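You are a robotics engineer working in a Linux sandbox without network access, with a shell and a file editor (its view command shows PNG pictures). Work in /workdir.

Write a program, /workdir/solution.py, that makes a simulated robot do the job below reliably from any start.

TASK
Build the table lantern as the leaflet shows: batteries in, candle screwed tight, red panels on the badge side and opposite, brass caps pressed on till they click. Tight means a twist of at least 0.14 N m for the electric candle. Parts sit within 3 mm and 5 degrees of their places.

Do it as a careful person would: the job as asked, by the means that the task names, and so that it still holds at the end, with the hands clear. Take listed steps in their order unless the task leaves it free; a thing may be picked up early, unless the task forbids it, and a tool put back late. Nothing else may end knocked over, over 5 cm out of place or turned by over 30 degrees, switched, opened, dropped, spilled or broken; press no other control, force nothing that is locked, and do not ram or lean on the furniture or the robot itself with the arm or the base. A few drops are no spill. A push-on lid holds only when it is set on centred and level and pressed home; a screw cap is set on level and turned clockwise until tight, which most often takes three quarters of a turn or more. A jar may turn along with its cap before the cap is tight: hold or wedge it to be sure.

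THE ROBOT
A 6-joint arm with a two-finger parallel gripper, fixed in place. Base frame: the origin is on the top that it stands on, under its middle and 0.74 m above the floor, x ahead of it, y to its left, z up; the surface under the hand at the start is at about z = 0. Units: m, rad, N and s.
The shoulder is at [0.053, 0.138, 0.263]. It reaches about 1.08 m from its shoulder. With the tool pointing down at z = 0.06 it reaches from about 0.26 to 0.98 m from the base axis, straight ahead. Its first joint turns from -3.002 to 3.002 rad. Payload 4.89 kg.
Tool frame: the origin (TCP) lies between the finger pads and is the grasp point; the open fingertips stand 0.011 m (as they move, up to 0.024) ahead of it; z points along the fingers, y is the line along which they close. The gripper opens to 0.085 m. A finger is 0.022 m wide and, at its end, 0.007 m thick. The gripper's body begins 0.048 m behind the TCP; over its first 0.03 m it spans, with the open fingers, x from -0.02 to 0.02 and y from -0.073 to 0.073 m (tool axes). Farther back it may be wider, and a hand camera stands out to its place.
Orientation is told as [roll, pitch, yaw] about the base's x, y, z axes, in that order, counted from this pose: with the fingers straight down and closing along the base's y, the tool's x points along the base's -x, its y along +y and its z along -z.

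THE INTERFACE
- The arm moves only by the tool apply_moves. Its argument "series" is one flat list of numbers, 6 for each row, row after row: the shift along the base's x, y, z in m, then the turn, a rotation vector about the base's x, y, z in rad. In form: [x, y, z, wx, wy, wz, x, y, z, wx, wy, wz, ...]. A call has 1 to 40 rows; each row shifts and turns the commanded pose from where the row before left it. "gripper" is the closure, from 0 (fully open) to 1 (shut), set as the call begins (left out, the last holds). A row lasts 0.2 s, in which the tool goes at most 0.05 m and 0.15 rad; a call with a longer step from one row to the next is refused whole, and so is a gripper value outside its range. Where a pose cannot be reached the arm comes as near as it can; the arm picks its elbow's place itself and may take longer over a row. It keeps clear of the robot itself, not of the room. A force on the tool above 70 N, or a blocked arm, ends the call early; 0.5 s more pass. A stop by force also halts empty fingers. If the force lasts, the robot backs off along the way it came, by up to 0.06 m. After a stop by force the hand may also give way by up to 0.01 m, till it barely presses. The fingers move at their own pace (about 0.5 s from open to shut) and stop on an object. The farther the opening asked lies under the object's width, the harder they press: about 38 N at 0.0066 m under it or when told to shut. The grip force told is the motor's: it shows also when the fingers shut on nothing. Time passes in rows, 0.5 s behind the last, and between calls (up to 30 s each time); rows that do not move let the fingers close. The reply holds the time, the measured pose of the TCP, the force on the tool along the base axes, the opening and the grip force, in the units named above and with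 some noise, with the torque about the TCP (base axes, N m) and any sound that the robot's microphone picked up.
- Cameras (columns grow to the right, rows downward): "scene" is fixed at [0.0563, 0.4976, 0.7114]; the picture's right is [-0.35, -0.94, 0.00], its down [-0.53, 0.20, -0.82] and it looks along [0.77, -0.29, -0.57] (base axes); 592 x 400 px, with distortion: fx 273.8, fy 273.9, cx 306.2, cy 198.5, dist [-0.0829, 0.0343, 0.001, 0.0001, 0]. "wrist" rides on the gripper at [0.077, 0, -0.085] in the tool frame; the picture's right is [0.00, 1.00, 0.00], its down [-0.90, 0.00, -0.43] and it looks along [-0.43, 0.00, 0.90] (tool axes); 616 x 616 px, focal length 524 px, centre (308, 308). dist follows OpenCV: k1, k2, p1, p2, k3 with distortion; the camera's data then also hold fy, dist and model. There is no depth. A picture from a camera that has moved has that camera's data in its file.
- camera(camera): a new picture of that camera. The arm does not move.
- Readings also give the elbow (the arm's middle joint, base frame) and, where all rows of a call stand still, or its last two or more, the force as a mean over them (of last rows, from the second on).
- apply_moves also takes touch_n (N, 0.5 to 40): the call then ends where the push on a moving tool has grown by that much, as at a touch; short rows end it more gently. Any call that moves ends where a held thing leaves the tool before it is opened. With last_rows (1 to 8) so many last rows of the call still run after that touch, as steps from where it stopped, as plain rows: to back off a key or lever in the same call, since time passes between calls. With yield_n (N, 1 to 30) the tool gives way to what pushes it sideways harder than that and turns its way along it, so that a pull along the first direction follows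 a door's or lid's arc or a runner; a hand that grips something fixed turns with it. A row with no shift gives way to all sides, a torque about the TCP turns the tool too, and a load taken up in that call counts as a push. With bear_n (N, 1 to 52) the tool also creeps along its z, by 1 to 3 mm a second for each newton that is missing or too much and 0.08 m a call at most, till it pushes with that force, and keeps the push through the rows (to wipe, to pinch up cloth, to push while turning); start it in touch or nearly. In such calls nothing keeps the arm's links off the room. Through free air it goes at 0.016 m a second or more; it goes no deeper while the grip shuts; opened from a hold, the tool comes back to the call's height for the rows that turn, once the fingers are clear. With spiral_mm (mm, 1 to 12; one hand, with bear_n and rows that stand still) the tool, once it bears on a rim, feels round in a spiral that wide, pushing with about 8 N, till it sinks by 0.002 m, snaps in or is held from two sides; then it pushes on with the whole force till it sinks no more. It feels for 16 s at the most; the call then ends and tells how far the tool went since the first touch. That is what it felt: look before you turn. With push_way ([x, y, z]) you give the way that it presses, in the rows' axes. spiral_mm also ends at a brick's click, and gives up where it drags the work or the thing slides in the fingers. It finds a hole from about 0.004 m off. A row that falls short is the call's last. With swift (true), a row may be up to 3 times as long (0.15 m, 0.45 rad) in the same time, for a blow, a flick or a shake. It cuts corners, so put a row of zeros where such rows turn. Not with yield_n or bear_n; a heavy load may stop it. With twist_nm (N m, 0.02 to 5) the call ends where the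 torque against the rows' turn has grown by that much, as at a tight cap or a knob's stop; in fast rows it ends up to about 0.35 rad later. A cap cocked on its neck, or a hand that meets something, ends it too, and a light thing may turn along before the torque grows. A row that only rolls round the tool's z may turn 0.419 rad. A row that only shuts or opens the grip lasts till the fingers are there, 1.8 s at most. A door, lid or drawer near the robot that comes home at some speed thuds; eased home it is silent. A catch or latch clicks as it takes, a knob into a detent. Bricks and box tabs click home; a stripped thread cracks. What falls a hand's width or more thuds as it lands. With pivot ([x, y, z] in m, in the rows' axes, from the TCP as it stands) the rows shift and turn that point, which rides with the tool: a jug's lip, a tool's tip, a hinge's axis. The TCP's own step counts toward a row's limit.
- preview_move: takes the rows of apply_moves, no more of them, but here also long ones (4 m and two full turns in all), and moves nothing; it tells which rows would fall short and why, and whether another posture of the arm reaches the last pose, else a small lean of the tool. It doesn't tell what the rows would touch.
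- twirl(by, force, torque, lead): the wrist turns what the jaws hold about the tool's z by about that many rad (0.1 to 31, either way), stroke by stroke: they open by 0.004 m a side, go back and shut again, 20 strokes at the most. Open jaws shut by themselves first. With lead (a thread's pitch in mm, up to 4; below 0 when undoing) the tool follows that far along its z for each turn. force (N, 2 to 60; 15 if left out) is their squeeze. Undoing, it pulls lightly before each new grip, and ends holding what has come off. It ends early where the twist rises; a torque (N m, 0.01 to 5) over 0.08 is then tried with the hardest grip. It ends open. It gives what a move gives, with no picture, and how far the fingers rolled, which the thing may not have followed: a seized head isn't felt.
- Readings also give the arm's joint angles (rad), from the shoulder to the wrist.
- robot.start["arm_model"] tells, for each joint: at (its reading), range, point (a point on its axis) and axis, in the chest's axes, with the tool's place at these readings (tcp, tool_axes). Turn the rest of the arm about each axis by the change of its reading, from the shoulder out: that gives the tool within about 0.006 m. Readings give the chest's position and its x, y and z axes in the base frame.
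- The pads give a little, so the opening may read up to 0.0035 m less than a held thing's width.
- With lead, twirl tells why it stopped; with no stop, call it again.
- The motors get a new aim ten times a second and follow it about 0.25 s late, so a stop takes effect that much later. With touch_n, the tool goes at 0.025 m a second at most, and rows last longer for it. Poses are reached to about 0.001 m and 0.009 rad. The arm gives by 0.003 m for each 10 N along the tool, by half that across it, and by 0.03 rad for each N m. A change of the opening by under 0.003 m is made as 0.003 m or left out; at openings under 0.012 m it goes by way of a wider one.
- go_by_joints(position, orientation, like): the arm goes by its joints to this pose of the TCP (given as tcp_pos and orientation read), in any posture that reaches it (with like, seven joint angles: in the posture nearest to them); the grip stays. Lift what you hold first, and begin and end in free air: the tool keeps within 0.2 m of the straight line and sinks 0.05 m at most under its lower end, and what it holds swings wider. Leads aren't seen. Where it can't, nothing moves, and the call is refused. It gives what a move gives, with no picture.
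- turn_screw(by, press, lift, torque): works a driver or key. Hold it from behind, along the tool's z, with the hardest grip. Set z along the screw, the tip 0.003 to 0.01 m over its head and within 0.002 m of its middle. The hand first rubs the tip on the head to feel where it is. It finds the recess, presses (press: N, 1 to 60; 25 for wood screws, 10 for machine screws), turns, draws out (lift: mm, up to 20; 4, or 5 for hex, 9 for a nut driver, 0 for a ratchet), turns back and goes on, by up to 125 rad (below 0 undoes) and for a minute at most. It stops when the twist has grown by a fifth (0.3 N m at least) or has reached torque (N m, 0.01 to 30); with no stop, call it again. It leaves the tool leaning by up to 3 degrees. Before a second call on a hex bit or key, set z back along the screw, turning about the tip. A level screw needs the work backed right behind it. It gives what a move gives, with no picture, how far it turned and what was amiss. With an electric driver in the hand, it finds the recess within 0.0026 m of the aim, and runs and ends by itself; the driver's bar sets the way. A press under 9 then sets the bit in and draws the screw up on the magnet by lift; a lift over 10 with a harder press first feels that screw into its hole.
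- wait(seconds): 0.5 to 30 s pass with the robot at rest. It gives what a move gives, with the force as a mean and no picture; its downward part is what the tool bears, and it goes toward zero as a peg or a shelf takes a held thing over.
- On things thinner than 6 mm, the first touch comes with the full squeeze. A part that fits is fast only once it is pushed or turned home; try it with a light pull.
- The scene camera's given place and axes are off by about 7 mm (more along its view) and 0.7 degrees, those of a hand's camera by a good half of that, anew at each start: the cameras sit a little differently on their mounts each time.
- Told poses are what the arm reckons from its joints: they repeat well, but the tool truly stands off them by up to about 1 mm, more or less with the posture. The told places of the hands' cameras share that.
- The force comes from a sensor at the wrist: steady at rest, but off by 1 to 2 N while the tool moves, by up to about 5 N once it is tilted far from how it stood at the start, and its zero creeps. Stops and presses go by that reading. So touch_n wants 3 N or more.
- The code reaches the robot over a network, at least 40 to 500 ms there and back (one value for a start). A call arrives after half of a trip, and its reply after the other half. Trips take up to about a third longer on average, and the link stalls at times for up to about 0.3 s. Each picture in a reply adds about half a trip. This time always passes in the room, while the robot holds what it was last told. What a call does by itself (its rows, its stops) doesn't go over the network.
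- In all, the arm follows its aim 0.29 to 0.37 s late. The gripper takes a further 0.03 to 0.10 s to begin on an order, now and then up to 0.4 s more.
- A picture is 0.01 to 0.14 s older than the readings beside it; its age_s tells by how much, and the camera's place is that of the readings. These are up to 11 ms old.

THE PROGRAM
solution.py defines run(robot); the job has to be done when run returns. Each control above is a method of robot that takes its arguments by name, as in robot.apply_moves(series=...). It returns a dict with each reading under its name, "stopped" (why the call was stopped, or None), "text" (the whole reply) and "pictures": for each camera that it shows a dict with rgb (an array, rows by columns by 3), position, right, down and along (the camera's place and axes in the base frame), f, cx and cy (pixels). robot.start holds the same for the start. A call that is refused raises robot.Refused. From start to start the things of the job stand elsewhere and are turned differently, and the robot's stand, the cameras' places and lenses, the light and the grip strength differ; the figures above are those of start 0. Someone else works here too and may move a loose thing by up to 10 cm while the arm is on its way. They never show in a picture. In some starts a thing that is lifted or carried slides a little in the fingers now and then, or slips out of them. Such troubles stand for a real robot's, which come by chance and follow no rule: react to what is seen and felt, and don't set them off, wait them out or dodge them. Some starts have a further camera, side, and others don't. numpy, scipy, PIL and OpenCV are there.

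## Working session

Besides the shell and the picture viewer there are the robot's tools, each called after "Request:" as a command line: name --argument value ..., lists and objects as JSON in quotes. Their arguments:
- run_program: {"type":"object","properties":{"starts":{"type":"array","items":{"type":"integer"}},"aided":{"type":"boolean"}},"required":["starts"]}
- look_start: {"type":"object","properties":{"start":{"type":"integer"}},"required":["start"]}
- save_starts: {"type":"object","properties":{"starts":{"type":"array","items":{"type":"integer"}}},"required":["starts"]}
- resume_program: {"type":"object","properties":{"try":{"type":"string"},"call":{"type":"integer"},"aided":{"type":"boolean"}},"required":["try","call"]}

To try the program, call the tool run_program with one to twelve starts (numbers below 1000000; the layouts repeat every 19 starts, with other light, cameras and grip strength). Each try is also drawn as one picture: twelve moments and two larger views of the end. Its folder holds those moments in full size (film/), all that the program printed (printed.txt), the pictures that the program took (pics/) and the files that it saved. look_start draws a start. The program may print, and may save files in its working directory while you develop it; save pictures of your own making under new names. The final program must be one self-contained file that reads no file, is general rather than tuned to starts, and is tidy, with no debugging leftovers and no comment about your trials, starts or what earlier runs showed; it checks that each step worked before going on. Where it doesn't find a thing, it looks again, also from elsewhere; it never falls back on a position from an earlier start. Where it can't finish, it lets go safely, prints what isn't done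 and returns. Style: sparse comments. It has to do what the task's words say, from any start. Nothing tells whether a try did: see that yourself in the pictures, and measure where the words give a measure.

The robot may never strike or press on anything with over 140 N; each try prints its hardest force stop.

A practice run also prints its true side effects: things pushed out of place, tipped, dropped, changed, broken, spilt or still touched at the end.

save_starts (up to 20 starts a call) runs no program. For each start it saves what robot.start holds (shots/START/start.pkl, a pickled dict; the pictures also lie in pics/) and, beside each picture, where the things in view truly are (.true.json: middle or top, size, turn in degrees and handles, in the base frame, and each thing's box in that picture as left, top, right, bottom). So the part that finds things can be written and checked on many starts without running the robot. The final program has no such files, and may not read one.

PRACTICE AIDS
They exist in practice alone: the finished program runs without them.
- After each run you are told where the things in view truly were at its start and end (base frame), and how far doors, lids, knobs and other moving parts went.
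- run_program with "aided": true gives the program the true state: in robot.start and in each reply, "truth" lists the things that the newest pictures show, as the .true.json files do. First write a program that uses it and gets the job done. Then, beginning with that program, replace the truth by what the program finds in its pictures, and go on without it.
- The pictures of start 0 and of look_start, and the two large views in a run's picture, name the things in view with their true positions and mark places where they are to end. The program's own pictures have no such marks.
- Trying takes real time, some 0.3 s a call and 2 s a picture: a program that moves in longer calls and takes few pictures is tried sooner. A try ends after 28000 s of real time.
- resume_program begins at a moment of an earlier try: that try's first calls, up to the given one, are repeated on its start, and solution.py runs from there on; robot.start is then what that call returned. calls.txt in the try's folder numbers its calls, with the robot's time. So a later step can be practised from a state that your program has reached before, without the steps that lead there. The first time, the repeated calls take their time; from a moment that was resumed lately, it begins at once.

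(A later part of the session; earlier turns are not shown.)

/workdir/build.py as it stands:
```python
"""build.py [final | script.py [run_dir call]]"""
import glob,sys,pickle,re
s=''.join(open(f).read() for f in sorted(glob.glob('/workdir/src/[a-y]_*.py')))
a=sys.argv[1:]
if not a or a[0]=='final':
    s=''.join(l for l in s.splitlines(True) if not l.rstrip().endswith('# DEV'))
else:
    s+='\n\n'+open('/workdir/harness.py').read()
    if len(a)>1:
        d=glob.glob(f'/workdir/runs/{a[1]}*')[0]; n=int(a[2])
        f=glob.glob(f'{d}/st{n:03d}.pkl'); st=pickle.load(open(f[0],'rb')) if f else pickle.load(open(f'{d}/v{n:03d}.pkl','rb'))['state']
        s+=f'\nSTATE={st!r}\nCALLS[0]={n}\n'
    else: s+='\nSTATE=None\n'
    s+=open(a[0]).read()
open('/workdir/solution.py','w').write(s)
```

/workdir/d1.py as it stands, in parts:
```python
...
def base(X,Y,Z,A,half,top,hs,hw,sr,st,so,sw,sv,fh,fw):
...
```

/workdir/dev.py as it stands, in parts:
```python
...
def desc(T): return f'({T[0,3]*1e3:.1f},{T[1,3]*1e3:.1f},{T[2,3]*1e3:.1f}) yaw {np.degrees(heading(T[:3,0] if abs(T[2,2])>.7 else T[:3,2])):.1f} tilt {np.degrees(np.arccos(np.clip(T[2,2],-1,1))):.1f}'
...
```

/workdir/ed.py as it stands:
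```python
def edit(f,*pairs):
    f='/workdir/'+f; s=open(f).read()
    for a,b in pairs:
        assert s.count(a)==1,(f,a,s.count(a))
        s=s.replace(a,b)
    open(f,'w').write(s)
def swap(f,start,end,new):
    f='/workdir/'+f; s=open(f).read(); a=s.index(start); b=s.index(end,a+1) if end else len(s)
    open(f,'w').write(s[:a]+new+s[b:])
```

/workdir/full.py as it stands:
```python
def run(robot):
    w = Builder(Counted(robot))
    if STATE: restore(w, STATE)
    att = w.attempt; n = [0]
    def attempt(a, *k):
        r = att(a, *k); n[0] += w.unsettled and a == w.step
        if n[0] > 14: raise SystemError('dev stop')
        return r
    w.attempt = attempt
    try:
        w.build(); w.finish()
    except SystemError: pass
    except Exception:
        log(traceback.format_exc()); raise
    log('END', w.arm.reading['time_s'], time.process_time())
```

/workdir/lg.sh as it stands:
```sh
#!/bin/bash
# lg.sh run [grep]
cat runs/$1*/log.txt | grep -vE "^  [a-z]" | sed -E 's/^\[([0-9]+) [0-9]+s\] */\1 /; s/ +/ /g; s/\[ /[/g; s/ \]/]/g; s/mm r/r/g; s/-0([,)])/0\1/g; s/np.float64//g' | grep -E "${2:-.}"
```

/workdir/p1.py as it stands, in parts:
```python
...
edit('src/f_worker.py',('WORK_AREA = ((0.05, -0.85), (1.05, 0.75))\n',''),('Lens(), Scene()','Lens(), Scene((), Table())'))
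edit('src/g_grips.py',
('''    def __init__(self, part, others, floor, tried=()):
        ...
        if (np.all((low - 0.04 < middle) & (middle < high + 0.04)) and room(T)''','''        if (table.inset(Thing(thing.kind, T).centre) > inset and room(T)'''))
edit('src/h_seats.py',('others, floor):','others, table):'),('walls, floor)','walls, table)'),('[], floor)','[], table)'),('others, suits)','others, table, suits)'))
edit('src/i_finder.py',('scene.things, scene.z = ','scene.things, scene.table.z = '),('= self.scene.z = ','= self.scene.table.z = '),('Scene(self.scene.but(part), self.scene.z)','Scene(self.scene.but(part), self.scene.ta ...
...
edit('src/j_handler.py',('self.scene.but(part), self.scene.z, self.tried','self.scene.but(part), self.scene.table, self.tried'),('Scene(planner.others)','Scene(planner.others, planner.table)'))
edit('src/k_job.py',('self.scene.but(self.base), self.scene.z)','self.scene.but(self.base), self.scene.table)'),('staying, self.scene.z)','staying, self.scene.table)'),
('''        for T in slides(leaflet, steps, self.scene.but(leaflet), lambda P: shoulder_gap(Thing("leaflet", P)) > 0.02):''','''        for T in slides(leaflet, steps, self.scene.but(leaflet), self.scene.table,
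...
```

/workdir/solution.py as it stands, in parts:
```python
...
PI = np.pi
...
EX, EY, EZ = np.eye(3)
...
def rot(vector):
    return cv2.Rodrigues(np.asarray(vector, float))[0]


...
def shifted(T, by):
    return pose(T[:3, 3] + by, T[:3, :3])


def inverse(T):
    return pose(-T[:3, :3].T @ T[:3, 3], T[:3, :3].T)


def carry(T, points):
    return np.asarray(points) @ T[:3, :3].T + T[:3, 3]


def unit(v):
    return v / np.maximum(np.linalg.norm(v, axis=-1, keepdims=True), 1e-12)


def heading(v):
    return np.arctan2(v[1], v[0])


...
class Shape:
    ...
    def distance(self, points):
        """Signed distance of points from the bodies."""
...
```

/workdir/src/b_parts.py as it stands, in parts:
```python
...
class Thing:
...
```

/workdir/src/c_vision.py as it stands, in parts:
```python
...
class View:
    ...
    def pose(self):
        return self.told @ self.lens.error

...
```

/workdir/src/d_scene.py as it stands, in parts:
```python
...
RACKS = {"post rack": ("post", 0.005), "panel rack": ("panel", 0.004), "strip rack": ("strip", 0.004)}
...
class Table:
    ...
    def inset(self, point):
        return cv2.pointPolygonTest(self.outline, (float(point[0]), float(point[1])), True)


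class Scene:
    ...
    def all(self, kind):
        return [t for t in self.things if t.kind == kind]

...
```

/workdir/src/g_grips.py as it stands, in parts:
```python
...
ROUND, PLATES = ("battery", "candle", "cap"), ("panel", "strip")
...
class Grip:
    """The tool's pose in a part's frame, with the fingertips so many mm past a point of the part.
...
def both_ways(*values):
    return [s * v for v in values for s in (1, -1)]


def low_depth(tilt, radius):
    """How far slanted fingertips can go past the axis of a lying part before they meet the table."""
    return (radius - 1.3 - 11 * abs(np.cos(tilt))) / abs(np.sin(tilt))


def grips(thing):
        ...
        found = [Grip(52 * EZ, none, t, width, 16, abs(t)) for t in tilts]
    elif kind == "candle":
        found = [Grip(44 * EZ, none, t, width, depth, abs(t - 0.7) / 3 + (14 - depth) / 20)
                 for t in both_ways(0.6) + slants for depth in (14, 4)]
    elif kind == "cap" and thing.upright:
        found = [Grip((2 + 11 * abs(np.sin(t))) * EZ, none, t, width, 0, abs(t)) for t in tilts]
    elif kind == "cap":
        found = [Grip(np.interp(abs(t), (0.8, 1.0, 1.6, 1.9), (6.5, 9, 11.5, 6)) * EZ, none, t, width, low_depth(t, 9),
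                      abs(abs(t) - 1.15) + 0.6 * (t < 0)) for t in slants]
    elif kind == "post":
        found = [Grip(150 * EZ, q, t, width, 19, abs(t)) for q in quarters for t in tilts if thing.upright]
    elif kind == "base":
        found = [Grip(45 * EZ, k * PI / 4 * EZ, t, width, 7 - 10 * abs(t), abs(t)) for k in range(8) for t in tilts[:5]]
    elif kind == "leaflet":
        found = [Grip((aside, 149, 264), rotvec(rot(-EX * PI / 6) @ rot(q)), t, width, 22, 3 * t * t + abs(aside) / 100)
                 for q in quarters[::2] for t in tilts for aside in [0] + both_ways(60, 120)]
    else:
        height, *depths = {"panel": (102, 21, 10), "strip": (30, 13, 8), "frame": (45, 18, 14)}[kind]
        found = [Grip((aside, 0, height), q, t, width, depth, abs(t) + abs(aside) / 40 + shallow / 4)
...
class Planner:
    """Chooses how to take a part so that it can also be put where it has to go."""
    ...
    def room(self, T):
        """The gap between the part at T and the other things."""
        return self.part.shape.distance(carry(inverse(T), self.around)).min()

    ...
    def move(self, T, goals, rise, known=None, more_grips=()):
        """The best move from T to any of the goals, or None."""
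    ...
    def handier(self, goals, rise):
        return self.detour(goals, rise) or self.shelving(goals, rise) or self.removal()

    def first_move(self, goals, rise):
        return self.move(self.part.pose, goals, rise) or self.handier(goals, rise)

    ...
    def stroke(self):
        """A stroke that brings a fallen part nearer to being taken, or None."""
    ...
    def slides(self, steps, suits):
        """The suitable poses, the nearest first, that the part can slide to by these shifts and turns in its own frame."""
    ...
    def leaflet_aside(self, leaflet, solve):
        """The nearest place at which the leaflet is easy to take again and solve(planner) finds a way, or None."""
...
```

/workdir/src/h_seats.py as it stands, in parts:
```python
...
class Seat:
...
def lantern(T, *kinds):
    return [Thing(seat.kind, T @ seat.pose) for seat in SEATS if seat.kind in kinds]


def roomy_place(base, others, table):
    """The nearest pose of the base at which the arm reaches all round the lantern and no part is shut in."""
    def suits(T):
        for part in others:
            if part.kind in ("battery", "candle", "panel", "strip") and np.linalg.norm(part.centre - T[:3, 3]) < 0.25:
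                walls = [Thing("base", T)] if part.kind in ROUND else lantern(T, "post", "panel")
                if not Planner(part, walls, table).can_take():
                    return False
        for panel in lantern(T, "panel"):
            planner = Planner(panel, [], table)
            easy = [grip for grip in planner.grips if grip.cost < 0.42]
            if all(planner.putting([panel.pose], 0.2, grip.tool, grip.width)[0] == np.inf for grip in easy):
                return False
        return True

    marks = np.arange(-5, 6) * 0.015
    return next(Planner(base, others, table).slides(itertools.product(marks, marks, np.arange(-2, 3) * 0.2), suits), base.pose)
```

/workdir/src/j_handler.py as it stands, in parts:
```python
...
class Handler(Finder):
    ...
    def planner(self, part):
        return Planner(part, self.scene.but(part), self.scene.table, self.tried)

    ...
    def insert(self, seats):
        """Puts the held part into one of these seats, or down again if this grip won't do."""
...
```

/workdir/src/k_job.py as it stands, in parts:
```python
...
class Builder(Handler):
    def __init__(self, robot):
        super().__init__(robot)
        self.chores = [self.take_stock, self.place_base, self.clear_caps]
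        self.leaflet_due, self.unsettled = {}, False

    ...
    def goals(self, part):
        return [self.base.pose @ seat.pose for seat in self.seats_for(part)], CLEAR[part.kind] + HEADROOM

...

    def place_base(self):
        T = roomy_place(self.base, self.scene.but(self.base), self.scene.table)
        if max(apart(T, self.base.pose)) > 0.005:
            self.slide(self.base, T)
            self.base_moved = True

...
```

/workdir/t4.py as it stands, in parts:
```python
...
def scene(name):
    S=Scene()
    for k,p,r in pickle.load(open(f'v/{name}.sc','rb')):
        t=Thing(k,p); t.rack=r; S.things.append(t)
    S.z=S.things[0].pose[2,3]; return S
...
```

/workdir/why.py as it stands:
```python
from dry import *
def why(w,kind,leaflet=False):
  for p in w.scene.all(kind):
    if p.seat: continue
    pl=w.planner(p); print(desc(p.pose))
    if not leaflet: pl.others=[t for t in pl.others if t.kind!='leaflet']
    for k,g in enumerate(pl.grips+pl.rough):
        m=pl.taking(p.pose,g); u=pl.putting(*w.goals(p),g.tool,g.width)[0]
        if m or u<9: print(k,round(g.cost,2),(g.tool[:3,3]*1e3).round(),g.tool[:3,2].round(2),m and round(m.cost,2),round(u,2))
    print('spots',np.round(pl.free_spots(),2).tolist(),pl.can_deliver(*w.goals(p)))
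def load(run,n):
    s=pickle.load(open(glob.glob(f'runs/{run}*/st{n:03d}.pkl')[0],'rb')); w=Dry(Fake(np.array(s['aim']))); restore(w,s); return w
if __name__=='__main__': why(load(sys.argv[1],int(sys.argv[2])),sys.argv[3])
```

View /workdir/v/a.png

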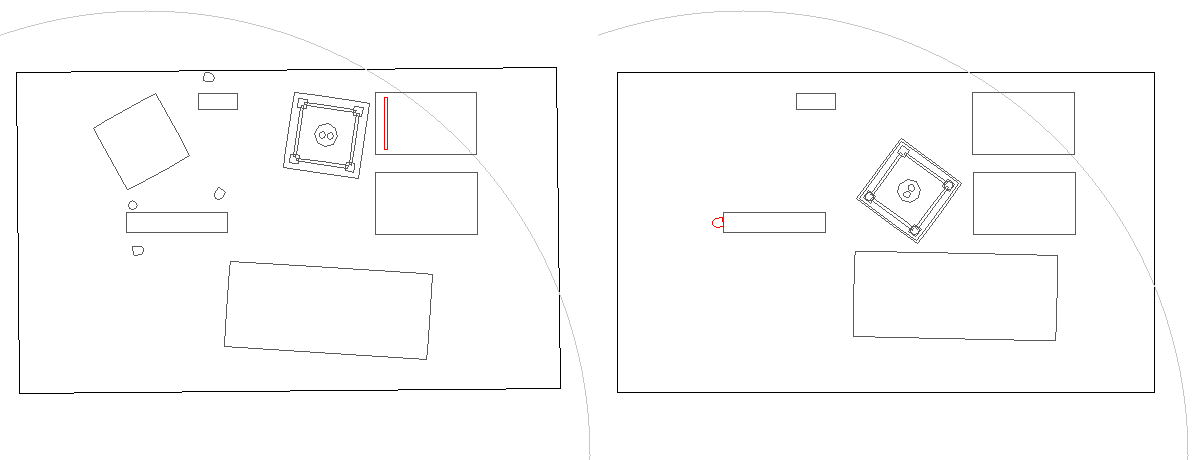

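```bash
cd /workdir && python3 - <<'E'
import sys; sys.path.insert(0,'/workdir')
from ed import *
edit('src/g_grips.py',
("""                      abs(abs(t) - 1.15) + 0.6 * (t < 0)) for t in slants]
""","""                      abs(abs(t) - 1.15) + 0.6 * (t < 0)) for t in slants]
        found += [Grip(11 * abs(t) * EZ, none, t, width, low_depth(t, 9), abs(t) - 0.3 * np.sign(t)) for t in both_ways(1.2, PI / 2)]
"""))
edit('src/h_seats.py',
("""                walls = [Thing("base", T)] if part.kind in ROUND else lantern(T, "post", "panel")
""","""                nearer = shifted(T, spare * unit((part.centre - T[:3, 3]) * (1, 1, 0)))
                walls = [Thing("base", nearer)] if part.kind in ROUND else lantern(nearer, "post", "panel", part.kind)
"""),
("""    def suits(T):
""","""    def suits(T, spare=0.012):
"""),
("""    marks = np.arange(-5, 6) * 0.015
    return next(Planner(base, others, table).slides(itertools.product(marks, marks, np.arange(-2, 3) * 0.2), suits), base.pose)
""","""    if suits(base.pose, 0.005):
        return base.pose
    mover, marks = Planner(base, others, table), np.arange(-5, 6) * 0.015
    places = (T for turns in ([0], both_ways(0.2, 0.4)) for T in mover.slides(itertools.product(marks, marks, turns), suits))
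    return next(places, base.pose)
"""))
edit('src/k_job.py',
("self.chores = [self.take_stock, self.place_base, self.clear_caps]","self.chores = [self.take_stock, self.place_base, self.place_base, self.clear_caps]"),
("""    def place_base(self):
""","""    def place_base(self):
        \"\"\"Slides the base to where it has room. It may not follow fully, so this chore comes twice.\"\"\"
"""))
E
cat > t62.py <<'E'
from why import *
import sys
rng=np.random.default_rng(int(sys.argv[1])); c=collections.Counter()
w=load('054_start184',427); p=[t for t in w.scene.all('cap') if not t.seat][0]; z=w.scene.z
walls=[t for t in w.scene.things if t.kind in RACKS or t.kind in('holder','base','leaflet')]
P0=p.pose
for i in range(40):
    if i:
        while True:
            t=walls[rng.integers(len(walls))]; a=rng.uniform(0,2*PI); d=np.array([np.cos(a),np.sin(a),0]); up=rng.random()<.15
            R=np.eye(3) if up else rot(EZ*(heading(t.pose[:3,0])+(rng.uniform(0,2*PI) if rng.random()<.6 else rng.integers(4)*PI/2)))@rot(EY*PI/2)
            fine=np.array([(r*np.cos(b),r*np.sin(b),h) for h,r in((0,.0089),(.012,.0089),(.018,.0065),(.021,0)) for b in np.arange(16)*PI/8])
            for s in np.arange(0,.4,.0005):
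                T=pose((*(t.centre+s*d)[:2],z+(0 if up else .009)),R)
                if t.shape.distance(carry(inverse(t.pose)@T,fine)).min()+t.shape.berth>0: break
            if all(u.shape.distance(carry(inverse(u.pose)@T,fine)).min()+u.shape.berth>0 for u in walls) and w.scene.table.inset(T[:3,3])>.01: break
        p.pose=T
    else: t=p
    pl=w.planner(p); G=w.goals(p); t0=time.time()
    r='move' if pl.move(p.pose,*G) else 'handier' if pl.handier(*G) else None
    L=w.scene.all('leaflet')[0]
    r=r or ('leaf' if pl.leaflet_aside(L,lambda q:q.first_move(*G)) is not None else 'stroke' if pl.stroke() else 'leafstroke' if pl.leaflet_aside(L,Planner.stroke) is not None else 'NONE')
    c[r]+=1
    if r not in('move','handier','leaf') or not i: print(t.kind,desc(p.pose),r,round(time.time()-t0),flush=True)
print(c)
E
(timeout 560 python3 t62.py 1 > o1.txt 2>&1 &  timeout 560 python3 t62.py 2 > o2.txt 2>&1; wait); cat o1.txt o2.txt
```

```text
cap (541.4,42.7,28.4) yaw 97.4 tilt 90.0 move 0
panel rack (648.7,-603.0,28.4) yaw 28.0 tilt 90.0 NONE 12
post rack (501.9,-71.9,28.4) yaw -39.2 tilt 90.0 stroke 3
base (659.2,-414.1,28.4) yaw -94.1 tilt 90.0 stroke 6
panel rack (528.1,-697.6,28.4) yaw 18.9 tilt 90.0 stroke 4
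strip rack (783.2,-685.5,28.4) yaw -96.4 tilt 90.0 NONE 16
panel rack (655.4,-638.5,28.4) yaw 98.9 tilt 90.0 NONE 13
panel rack (662.2,-546.2,28.4) yaw -134.9 tilt 90.0 NONE 13
strip rack (696.1,-705.6,28.4) yaw 92.1 tilt 90.0 leafstroke 15
strip rack (725.8,-701.3,28.4) yaw 42.3 tilt 90.0 NONE 14
post rack (508.2,-100.0,28.4) yaw -74.3 tilt 90.0 stroke 2
holder (820.1,-150.5,28.4) yaw 116.4 tilt 90.0 stroke 2
post rack (511.1,-82.5,28.4) yaw -90.0 tilt 90.0 stroke 3
post rack (517.5,-57.3,28.4) yaw 163.1 tilt 90.0 stroke 2
post rack (509.2,7.8,28.4) yaw 79.8 tilt 90.0 stroke 2
panel rack (658.7,-624.7,28.4) yaw 117.8 tilt 90.0 NONE 12
Counter({'leaf': 14, 'stroke': 8, 'NONE': 6, 'handier': 6, 'move': 5, 'leafstroke': 1})
cap (541.4,42.7,28.4) yaw 97.4 tilt 90.0 move 0
strip rack (763.4,-693.2,28.4) yaw 0.0 tilt 90.0 NONE 17
panel rack (507.7,-590.7,28.4) yaw 103.9 tilt 90.0 leafstroke 9
holder (812.8,-133.4,28.4) yaw -46.7 tilt 90.0 stroke 3
panel rack (653.5,-519.5,19.4) yaw 0.0 tilt 0.0 NONE 18
strip rack (821.4,-588.0,28.4) yaw 107.7 tilt 90.0 NONE 12
strip rack (675.3,-501.3,28.4) yaw 143.3 tilt 90.0 NONE 17
base (678.8,-389.4,28.4) yaw 38.8 tilt 90.0 stroke 5
base (640.6,-441.0,28.4) yaw -111.2 tilt 90.0 stroke 7
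strip rack (818.2,-645.8,28.4) yaw 90.0 tilt 90.0 NONE 10
panel rack (541.3,-694.1,19.4) yaw 0.0 tilt 0.0 leafstroke 12
Counter({'leaf': 13, 'handier': 10, 'move': 7, 'NONE': 5, 'stroke': 3, 'leafstroke': 2})
```

```bash
cd /workdir && cat alldry.sh && wc -l src/* && (timeout 570 ./alldry.sh > /tmp/alldry.txt 2>&1; tail -80 /tmp/alldry.txt)
```

```text
#!/bin/bash
cd /workdir
python3 dry.py 025_start38 025_start39 025_start40 025_start43 025_start45 025_start46 026_start47 026_start48 026_start50 026_start51 026_start52 026_start53 026_start56 030_start63 030_start66 030_start68 030_start73 030_start74 030_start76 > o1.txt 2>&1 &
python3 dry.py 034_start120 034_start121 034_start122 034_start123 034_start124 034_start125 043_start126 043_start127 043_start128 043_start129 043_start130 043_start131 044_start132 044_start133 044_start134 044_start135 044_start136 045_start137 045_start139 045_start142 > o2.txt 2>&1
wait; cat o1.txt o2.txt | sed "s/'leaflet'/L/g; s/{'the lantern is built': 1}/ok/" | cut -c1-200
   216 src/a_geom.py
   146 src/b_parts.py
   273 src/c_vision.py
   429 src/d_scene.py
   294 src/e_arm.py
    84 src/f_worker.py
   445 src/g_grips.py
    59 src/h_seats.py
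   255 src/i_finder.py
   364 src/j_handler.py
   189 src/k_job.py
  2754 total
025_start38 25s down 1 slide [L, L] q [-1.2 -0.6] ok
025_start39 22s down 1 slide [L, L] q [-1.6 -0.1] ok
025_start40 23s down 1 slide [L, L] q [-1.6 -0.3] ok
025_start43 23s down 1 slide [L, L] q [-1.6 -0.3] ok
025_start45 28s down 1 slide [L, L] q [-1.7 -0.3] ok
025_start46 25s down 2 slide [L, L] q [-1.6 -0.2] ok
026_start47 48s down 4 slide [L, L, L, L] q [-1.6 -0.4] ok
026_start48 20s down 2 slide [] q [-1.2 -0.1] ok
026_start50 16s down 1 slide ['base'] q [-1.2 -0.1] ok
026_start51 13s down 0 slide [] q [-1.2 -0.4] ok
026_start52 23s down 2 slide [L, L] q [-1.6 -0.3] ok
026_start53 24s down 0 slide [L, L] q [-1.6 -0.5] ok
026_start56 54s down 4 slide [L, L, L] q [-1.6 -1. ] ok
030_start63 42s down 3 slide [L, L, L] q [-1.6 -0.5] ok
030_start66 32s down 2 slide [L, L] q [-1.5 -0.9] ok
030_start68 19s down 0 slide [L, L] q [-1.6 -0.4] ok
030_start73 22s down 1 slide [L, L] q [-1.6 -0.2] ok
030_start74 31s down 2 slide [L, L] q [-1.8 -0.6] ok
Traceback (most recent call last):
  File "/workdir/dry.py", line 63, in <module>
    print(r,dry(first_state(r)),flush=True)
            ~~~^^^^^^^^^^^^^^^^
  File "/workdir/dry.py", line 49, in dry
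    LOGS.clear(); w=Dry(Fake(np.array(s['aim']))); restore(w,s); t=time.time(); w.arm.robot.w=0
                                      ~^^^^^^^
TypeError: 'NoneType' object is not subscriptable
034_start120 38s down 3 slide [L, L, L] q [-1.7 -0.5] ok
034_start121 15s down 0 slide [L, L] q [-1.7 -0.3] {'restock cap': 1}
034_start122 29s down 3 slide [L, L] q [-1.7 -0.2] ok
034_start123 40s down 2 slide [L, L] q [-1.5 -0.1] ok
034_start124 21s down 2 slide [L, L] q [-1.8 -0.2] ok
034_start125 16s down 0 slide [L, L] q [-1.7 -0.4] ok
043_start126 15s down 0 slide ['base'] q [-1.2 -0.1] ok
043_start127 12s down 0 slide [] q [-1.3 -0.4] ok
043_start128 23s down 2 slide [L, L] q [-1.6 -0.3] ok
043_start129 20s down 0 slide [L, L] q [-1.7 -0.5] ok
043_start130 16s down 1 slide [] q [-1.1 -0.2] ok
043_start131 30s down 2 slide [L, L] q [-1.7 -0.8] ok
044_start132 46s down 3 slide [L, L, L] q [-1.7 -0.7] ok
044_start133 40s down 1 slide [L] q [-1.2 -0.6] ok
044_start134 20s down 1 slide [L, L] q [-1.7 -0.1] ok
044_start135 21s down 1 slide [L, L] q [-1.7 -0.3] ok
044_start136 23s down 2 slide [L, L] q [-1.7 -0.1] ok
045_start137 41s down 3 slide [L, L, L] q [-1.7 -0.5] ok
045_start139 39s down 2 slide [L, L, L] q [-1.7 -0.4] ok
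045_start142 32s down 2 slide [L, L] q [-1.4 -0.1] ok
```

```bash
cd /workdir && python3 build.py full.py && wc -l solution.py && cp -r src src_bak_055
```

```text
2828 solution.py
```

Request:
run_program --starts '[202,203,190,189,191,192]' --aided true

```text
start 202: the program ran to its end; ended at 1147 s after 441 calls; force stops 0; side effects: none; picture: runs/055_start202/film.png
truly, at the start (base frame, m): lantern base middle [0.721, -0.385, 0.048], turned 85.0 degrees; lantern battery middle [0.665, -0.246, 0.045], turned 69.0 degrees; lantern battery middle [0.653, -0.173, 0.045], turned -110.0 degrees; grooved post middle [0.54, -0.148, 0.122], turned 90.0 degrees; grooved post middle [0.54, -0.092, 0.122], turned 180.0 degrees; grooved post middle [0.54, -0.038, 0.122], turned 90.0 degrees; grooved post middle [0.54, 0.017, 0.122], turned 0.0 degrees; red paper panel middle [0.58, -0.665, 0.08], turned 180.0 degrees; lattice strip middle [0.745, -0.663, 0.043], turned 180.0 degrees; blue paper panel middle [0.58, -0.61, 0.08], turned -180.0 degrees; lattice strip middle [0.745, -0.608, 0.043], turned 180.0 degrees; red paper panel middle [0.58, -0.555, 0.08], turned 180.0 degrees; lattice strip middle [0.745, -0.553, 0.043], turned 180.0 degrees; blue paper panel middle [0.58, -0.495, 0.08], turned -180.0 degrees; lattice strip middle [0.745, -0.498, 0.043], turned 180.0 degrees; lantern top frame middle [0.707, 0.007, 0.045], turned -61.0 degrees
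truly, at the end (base frame, m): lantern base middle [0.722, -0.357, 0.048], turned 85.0 degrees; lantern battery middle [0.722, -0.366, 0.08], turned 154.0 degrees; lantern battery middle [0.723, -0.349, 0.08], turned -41.0 degrees; grooved post middle [0.775, -0.42, 0.131], turned 85.0 degrees; grooved post middle [0.785, -0.305, 0.131], turned 175.0 degrees; grooved post middle [0.66, -0.41, 0.131], turned -5.0 degrees; grooved post middle [0.67, -0.295, 0.131], turned -95.0 degrees; red paper panel middle [0.78, -0.363, 0.111], turned 85.0 degrees; lattice strip middle [0.78, -0.363, 0.186], turned 85.0 degrees; blue paper panel middle [0.717, -0.416, 0.111], turned -5.0 degrees; lattice strip middle [0.717, -0.416, 0.186], turned -5.0 degrees; red paper panel middle [0.665, -0.353, 0.111], turned -95.0 degrees; lattice strip middle [0.728, -0.3, 0.186], turned 175.0 degrees; blue paper panel middle [0.728, -0.3, 0.111], turned 175.0 degrees; lattice strip middle [0.665, -0.353, 0.186], turned -95.0 degrees; lantern top frame middle [0.723, -0.358, 0.23], turned -95.0 degrees
setback: the cap has shifted
the lantern is built

start 203: the program ran to its end; ended at 1004 s after 413 calls; force stops 0; side effects: none; picture: runs/055_start203/film.png
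truly, at the start (base frame, m): lantern base middle [0.606, -0.343, 0.048], turned -36.0 degrees; lantern battery middle [0.75, -0.351, 0.045], turned -146.0 degrees; lantern battery middle [0.746, -0.162, 0.045], turned 178.0 degrees; grooved post middle [0.54, -0.148, 0.122], turned 90.0 degrees; grooved post middle [0.54, -0.092, 0.122], turned 180.0 degrees; grooved post middle [0.54, -0.038, 0.122], turned 90.0 degrees; grooved post middle [0.54, 0.017, 0.122], turned 0.0 degrees; red paper panel middle [0.58, -0.665, 0.08], turned 180.0 degrees; lattice strip middle [0.745, -0.663, 0.043], turned 180.0 degrees; blue paper panel middle [0.58, -0.61, 0.08], turned -180.0 degrees; lattice strip middle [0.745, -0.608, 0.043], turned 180.0 degrees; red paper panel middle [0.58, -0.555, 0.08], turned 180.0 degrees; lattice strip middle [0.745, -0.553, 0.043], turned 180.0 degrees; blue paper panel middle [0.58, -0.495, 0.08], turned -180.0 degrees; lattice strip middle [0.745, -0.498, 0.043], turned 180.0 degrees; lantern top frame middle [0.694, 0.042, 0.045], turned 92.0 degrees
truly, at the end (base frame, m): lantern base middle [0.606, -0.343, 0.048], turned -36.0 degrees; lantern battery middle [0.613, -0.348, 0.08], turned -170.0 degrees; lantern battery middle [0.599, -0.338, 0.08], turned 142.0 degrees; grooved post middle [0.618, -0.424, 0.131], turned 54.0 degrees; grooved post middle [0.687, -0.331, 0.131], turned 143.0 degrees; grooved post middle [0.594, -0.262, 0.131], turned -127.0 degrees; grooved post middle [0.524, -0.355, 0.131], turned -37.0 degrees; red paper panel middle [0.64, -0.296, 0.111], turned -36.0 degrees; lattice strip middle [0.652, -0.377, 0.186], turned 53.0 degrees; blue paper panel middle [0.652, -0.377, 0.111], turned 53.0 degrees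; lattice strip middle [0.64, -0.297, 0.186], turned -36.0 degrees; red paper panel middle [0.571, -0.39, 0.111], turned -36.0 degrees; lattice strip middle [0.571, -0.389, 0.186], turned -37.0 degrees; blue paper panel middle [0.558, -0.309, 0.111], turned -127.0 degrees; lattice strip middle [0.559, -0.309, 0.186], turned -127.0 degrees; lantern top frame middle [0.606, -0.342, 0.23], turned -36.0 degrees
setback: the lantern does not show where it was
the lantern is built

start 190: the program ran to its end; ended at 1262 s after 516 calls; force stops 0; side effects: none; picture: runs/055_start190/film.png
truly, at the start (base frame, m): lantern base middle [0.537, 0.071, 0.028], turned 45.0 degrees; lantern battery middle [0.58, -0.055, 0.025], turned 46.0 degrees; lantern battery middle [0.49, 0.206, 0.025], turned -169.0 degrees; grooved post middle [0.596, 0.256, 0.102], turned 45.0 degrees; grooved post middle [0.635, 0.295, 0.102], turned 135.0 degrees; grooved post middle [0.674, 0.334, 0.102], turned 45.0 degrees; grooved post middle [0.712, 0.373, 0.102], turned -45.0 degrees; red paper panel middle [0.258, -0.138, 0.06], turned 135.0 degrees; lattice strip middle [0.377, -0.253, 0.023], turned 135.0 degrees; blue paper panel middle [0.297, -0.099, 0.06], turned 135.0 degrees; lattice strip middle [0.415, -0.214, 0.023], turned 135.0 degrees; red paper panel middle [0.336, -0.06, 0.06], turned 135.0 degrees; lattice strip middle [0.454, -0.175, 0.023], turned 135.0 degrees; blue paper panel middle [0.378, -0.018, 0.06], turned 135.0 degrees; lattice strip middle [0.493, -0.136, 0.023], turned 135.0 degrees; lantern top frame middle [0.852, 0.232, 0.025], turned -147.0 degrees
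truly, at the end (base frame, m): lantern base middle [0.482, 0.03, 0.028], turned 45.0 degrees; grooved post middle [0.4, 0.031, 0.111], turned -45.0 degrees; grooved post middle [0.482, -0.052, 0.111], turned 45.0 degrees; red paper panel middle [0.441, 0.071, 0.091], turned -135.0 degrees; blue paper panel middle [0.441, -0.01, 0.091], turned 135.0 degrees; lattice strip middle [0.442, 0.071, 0.166], turned -135.0 degrees; red paper panel middle [0.523, -0.011, 0.091], turned 45.0 degrees; lattice strip middle [0.523, -0.011, 0.166], turned 45.0 degrees; lantern top frame middle [0.482, 0.03, 0.21], turned 45.0 degrees; corner cap middle [0.483, 0.113, 0.208], turned 93.0 degrees; corner cap middle [0.482, -0.052, 0.208], turned -29.0 degrees; corner cap middle [0.4, 0.031, 0.208], turned -107.0 degrees; lantern leaflet middle [0.317, 0.293, 0.133], turned 53.0 degrees
setback: the lantern does not show where it was
setback: the cap slipped out of the fingers
the lantern is built

start 189: the program ran to its end; ended at 1324 s after 547 calls; force stops 0; side effects: none; picture: runs/055_start189/film.png
truly, at the start (base frame, m): lantern base middle [0.678, -0.339, 0.048], turned 89.0 degrees; lantern battery middle [0.533, -0.09, 0.045], turned 171.0 degrees; lantern battery middle [0.784, -0.379, 0.045], turned -147.0 degrees; grooved post middle [0.59, -0.148, 0.122], turned 90.0 degrees; grooved post middle [0.59, -0.092, 0.122], turned 180.0 degrees; grooved post middle [0.59, -0.038, 0.122], turned 90.0 degrees; grooved post middle [0.59, 0.017, 0.122], turned 0.0 degrees; red paper panel middle [0.63, -0.665, 0.08], turned 180.0 degrees; lattice strip middle [0.795, -0.663, 0.043], turned 180.0 degrees; blue paper panel middle [0.63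, -0.61, 0.08], turned -180.0 degrees; lattice strip middle [0.795, -0.608, 0.043], turned 180.0 degrees; red paper panel middle [0.63, -0.555, 0.08], turned 180.0 degrees; lattice strip middle [0.795, -0.553, 0.043], turned 180.0 degrees; blue paper panel middle [0.63, -0.495, 0.08], turned -180.0 degrees; lattice strip middle [0.795, -0.498, 0.043], turned 180.0 degrees; lantern top frame middle [0.711, 0.058, 0.045], turned 103.0 degrees
truly, at the end (base frame, m): lantern base middle [0.678, -0.339, 0.048], turned 89.0 degrees; grooved post middle [0.735, -0.398, 0.131], turned 89.0 degrees; grooved post middle [0.736, -0.281, 0.131], turned 179.0 degrees; grooved post middle [0.619, -0.396, 0.131], turned -1.0 degrees; grooved post middle [0.62, -0.28, 0.131], turned -91.0 degrees; red paper panel middle [0.736, -0.339, 0.111], turned 89.0 degrees; lattice strip middle [0.676, -0.397, 0.186], turned 179.0 degrees; blue paper panel middle [0.676, -0.397, 0.111], turned -1.0 degrees; lattice strip middle [0.678, -0.28, 0.186], turned 179.0 degrees; red paper panel middle [0.619, -0.338, 0.111], turned -91.0 degrees; lattice strip middle [0.619, -0.338, 0.186], turned -91.0 degrees; blue paper panel middle [0.678, -0.281, 0.111], turned 179.0 degrees; lattice strip middle [0.736, -0.339, 0.186], turned 89.0 degrees; lantern top frame middle [0.677, -0.338, 0.23], turned 89.0 degrees; electric candle middle [0.678, -0.339, 0.103], turned -113.0 degrees; corner cap middle [0.618, -0.396, 0.228], turned -121.0 degrees
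setback: the cap is not where it was
the lantern is built

start 191: the program ran to its end; ended at 1158 s after 476 calls; force stops 0; side effects: none; picture: runs/055_start191/film.png
truly, at the start (base frame, m): lantern base middle [0.68, -0.32, 0.048], turned 90.0 degrees; lantern battery middle [0.893, 0.029, 0.045], turned -117.0 degrees; lantern battery middle [0.862, -0.25, 0.045], turned 68.0 degrees; grooved post middle [0.59, -0.148, 0.122], turned 90.0 degrees; grooved post middle [0.59, -0.092, 0.122], turned 180.0 degrees; grooved post middle [0.59, -0.038, 0.122], turned 90.0 degrees; grooved post middle [0.59, 0.017, 0.122], turned 0.0 degrees; red paper panel middle [0.63, -0.665, 0.08], turned -180.0 degrees; lattice strip middle [0.795, -0.663, 0.043], turned -180.0 degrees; blue paper panel middle [0.63, -0.61, 0.08], turned -180.0 degrees; lattice strip middle [0.795, -0.608, 0.043], turned -180.0 degrees; red paper panel middle [0.63, -0.555, 0.08], turned -180.0 degrees; lattice strip middle [0.795, -0.553, 0.043], turned -180.0 degrees; blue paper panel middle [0.63, -0.495, 0.08], turned -180.0 degrees; lattice strip middle [0.795, -0.498, 0.043], turned -180.0 degrees; lantern top frame middle [0.754, 0.057, 0.045], turned 38.0 degrees
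truly, at the end (base frame, m): lantern base middle [0.679, -0.319, 0.048], turned 90.0 degrees; lantern battery middle [0.679, -0.311, 0.08], turned -26.0 degrees; lantern battery middle [0.679, -0.328, 0.08], turned 161.0 degrees; grooved post middle [0.737, -0.378, 0.131], turned 91.0 degrees; grooved post middle [0.737, -0.261, 0.131], turned -180.0 degrees; grooved post middle [0.621, -0.378, 0.131], turned 1.0 degrees; grooved post middle [0.621, -0.261, 0.131], turned -90.0 degrees; red paper panel middle [0.737, -0.32, 0.111], turned 90.0 degrees; lattice strip middle [0.621, -0.319, 0.186], turned -90.0 degrees; blue paper panel middle [0.679, -0.377, 0.111], turned 0.0 degrees; lattice strip middle [0.737, -0.32, 0.186], turned 90.0 degrees; red paper panel middle [0.621, -0.319, 0.111], turned -90.0 degrees; lattice strip middle [0.679, -0.378, 0.186], turned 0.0 degrees; blue paper panel middle [0.679, -0.261, 0.111], turned -180.0 degrees; lattice strip middle [0.679, -0.261, 0.186], turned -180.0 degrees; lantern top frame middle [0.679, -0.32, 0.23], turned 90.0 degrees
setback: the lantern does not show where it was
the lantern is built

start 192: the program ran to its end; ended at 1126 s after 445 calls; force stops 0; side effects: none; picture: runs/055_start192/film.png
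truly, at the start (base frame, m): lantern base middle [0.694, -0.346, 0.048], turned -115.0 degrees; lantern battery middle [0.67, -0.207, 0.045], turned 152.0 degrees; lantern battery middle [0.805, -0.176, 0.045], turned -50.0 degrees; grooved post middle [0.59, -0.148, 0.122], turned 90.0 degrees; grooved post middle [0.59, -0.092, 0.122], turned 180.0 degrees; grooved post middle [0.59, -0.038, 0.122], turned 90.0 degrees; grooved post middle [0.59, 0.017, 0.122], turned 0.0 degrees; red paper panel middle [0.63, -0.665, 0.08], turned 180.0 degrees; lattice strip middle [0.795, -0.662, 0.043], turned 180.0 degrees; blue paper panel middle [0.63, -0.61, 0.08], turned -180.0 degrees; lattice strip middle [0.795, -0.607, 0.043], turned 180.0 degrees; red paper panel middle [0.63, -0.555, 0.08], turned 180.0 degrees; lattice strip middle [0.795, -0.552, 0.043], turned 180.0 degrees; blue paper panel middle [0.63, -0.495, 0.08], turned -180.0 degrees; lattice strip middle [0.795, -0.497, 0.043], turned 180.0 degrees; lantern top frame middle [0.811, 0.104, 0.045], turned 74.0 degrees
truly, at the end (base frame, m): lantern base middle [0.694, -0.346, 0.048], turned -115.0 degrees; lantern battery middle [0.698, -0.338, 0.08], turned 37.0 degrees; lantern battery middle [0.691, -0.353, 0.08], turned -163.0 degrees; grooved post middle [0.723, -0.423, 0.131], turned 65.0 degrees; grooved post middle [0.771, -0.317, 0.131], turned 155.0 degrees; grooved post middle [0.617, -0.375, 0.131], turned -25.0 degrees; grooved post middle [0.665, -0.269, 0.131], turned -114.0 degrees; red paper panel middle [0.747, -0.37, 0.111], turned 66.0 degrees; lattice strip middle [0.642, -0.322, 0.186], turned -114.0 degrees; blue paper panel middle [0.67, -0.399, 0.111], turned -25.0 degrees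; lattice strip middle [0.747, -0.37, 0.186], turned 66.0 degrees; red paper panel middle [0.642, -0.322, 0.111], turned -114.0 degrees; lattice strip middle [0.67, -0.399, 0.186], turned -25.0 degrees; blue paper panel middle [0.718, -0.294, 0.111], turned -25.0 degrees; lattice strip middle [0.718, -0.294, 0.186], turned -25.0 degrees; lantern top frame middle [0.695, -0.346, 0.23], turned 66.0 degrees
the lantern is built
```

```bash
cd /workdir && for r in 203 190 191; do echo == $r; ./lg.sh 055_start$r | grep -n -B6 -A4 'does not show' | cut -c1-220; done
```

```text
== 203
204-317 TAKE cap (779.7,-66.4,30.0) yaw -97.1 tilt 90.0 0.612 [-0.35 0.84 1.45 2.25 1.4 -1.8]
205-320 confirm d(0.0,-0.1,0.1)r(2,0,0) 0.645 64
206-322 gripped 0.0181 d(0.2,0.4,-0.4)r(0,0,0) [0.8 -0.2 0.3] 31.9
207-323 PUT 16 [-1.13 0.97 0.95 0.55 1.03 0.1]
208-326 hold d(-0.7,-0.0,-0.1)r(0,3,0) 0.654 44
209-326 lantern d(0.7,-1.0,-0.0)r(0,0,-4) 0.443 101
210:326 SETBACK the lantern does not show where it was
211-328 find lantern (605.5,-343.9,21.0) yaw -36.6 tilt 0.0 0.639 608
212-330 find lantern (605.5,-344.0,21.0) yaw 143.4 tilt 0.0 0.636 1143
213-330 PUT 18 [-1.13 0.96 0.95 0.55 1.03 0.11]
214-333 hold d(0.1,-0.2,0.0)r(0,4,0) 0.673 50
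== 190
10-44 leaflet [('(420.1,267.7,1.6) yaw 46.8 tilt 0.0', 0.75, 456), ('(368.5,213.3,-0.5) yaw 46.7 tilt 0.0', 0.48, 431), ('(276.8,115.9,0.3) yaw 46.7 tilt 0.0', 0.47, 308)]
11-52 lantern d(-0.1,0.1,0.1)r(0,0,-1) 0.839 227
12-52 lantern d(0.0,-0.1,0.0)r(0,0,0) 0.896 256
13-52 lantern d(0.1,0.1,-0.1)r(0,0,0) 0.884 247
14-52 lantern d(-0.0,0.0,0.0)r(0,0,0) 0.931 266
15-55 lantern d(-0.1,-2.7,0.0)r(0,0,4) 0.0257 181
16:55 SETBACK the lantern does not show where it was
17-76 base (483.0,29.9,2.3) yaw 44.9 tilt 0.0 0.88 next 0.551
18-76 leaflet [('(419.7,267.4,2.9) yaw 46.6 tilt 0.0', 0.85, 317), ('(368.1,211.9,4.8) yaw 46.6 tilt 0.0', 0.6, 305), ('(321.3,162.4,4.6) yaw 46.6 tilt 0.0', 0.56, 289)]
19-84 lantern d(-0.1,0.2,0.2)r(0,0,0) 0.879 235
20-84 lantern d(0.2,0.1,-0.0)r(0,0,1) 0.9 255
== 191
228-384 lower d(-1.8,2.1,10.9)r(-1,-2,-3) [2.7 1. 4.1]
229-385 spiral d(0.0,0.4,10.9)r(-4,-9,-14) [3.7 2.4 10.7]
230-387 hold d(0.0,0.3,0.0)r(0,1,1) 0.653 76
231-387 lantern d(0.4,0.1,0.1)r(0,0,-3) 0.741 51
232-388 lower d(0.4,0.1,1.4)r(7,-3,15) [3.2 0.3 12.1]
233-393 lantern d(0.0,0.1,-0.1)r(0,0,0) 0.294 492
234:393 SETBACK the lantern does not show where it was
235-395 find lantern (678.5,-320.4,20.4) yaw 90.1 tilt 0.0 0.743 577
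236-397 find lantern (678.6,-320.6,20.4) yaw 90.0 tilt 0.0 0.686 1194
237-400 lantern d(0.3,0.1,0.3)r(0,0,1) 0.687 438
238-401 PRESS cap 0 2
```

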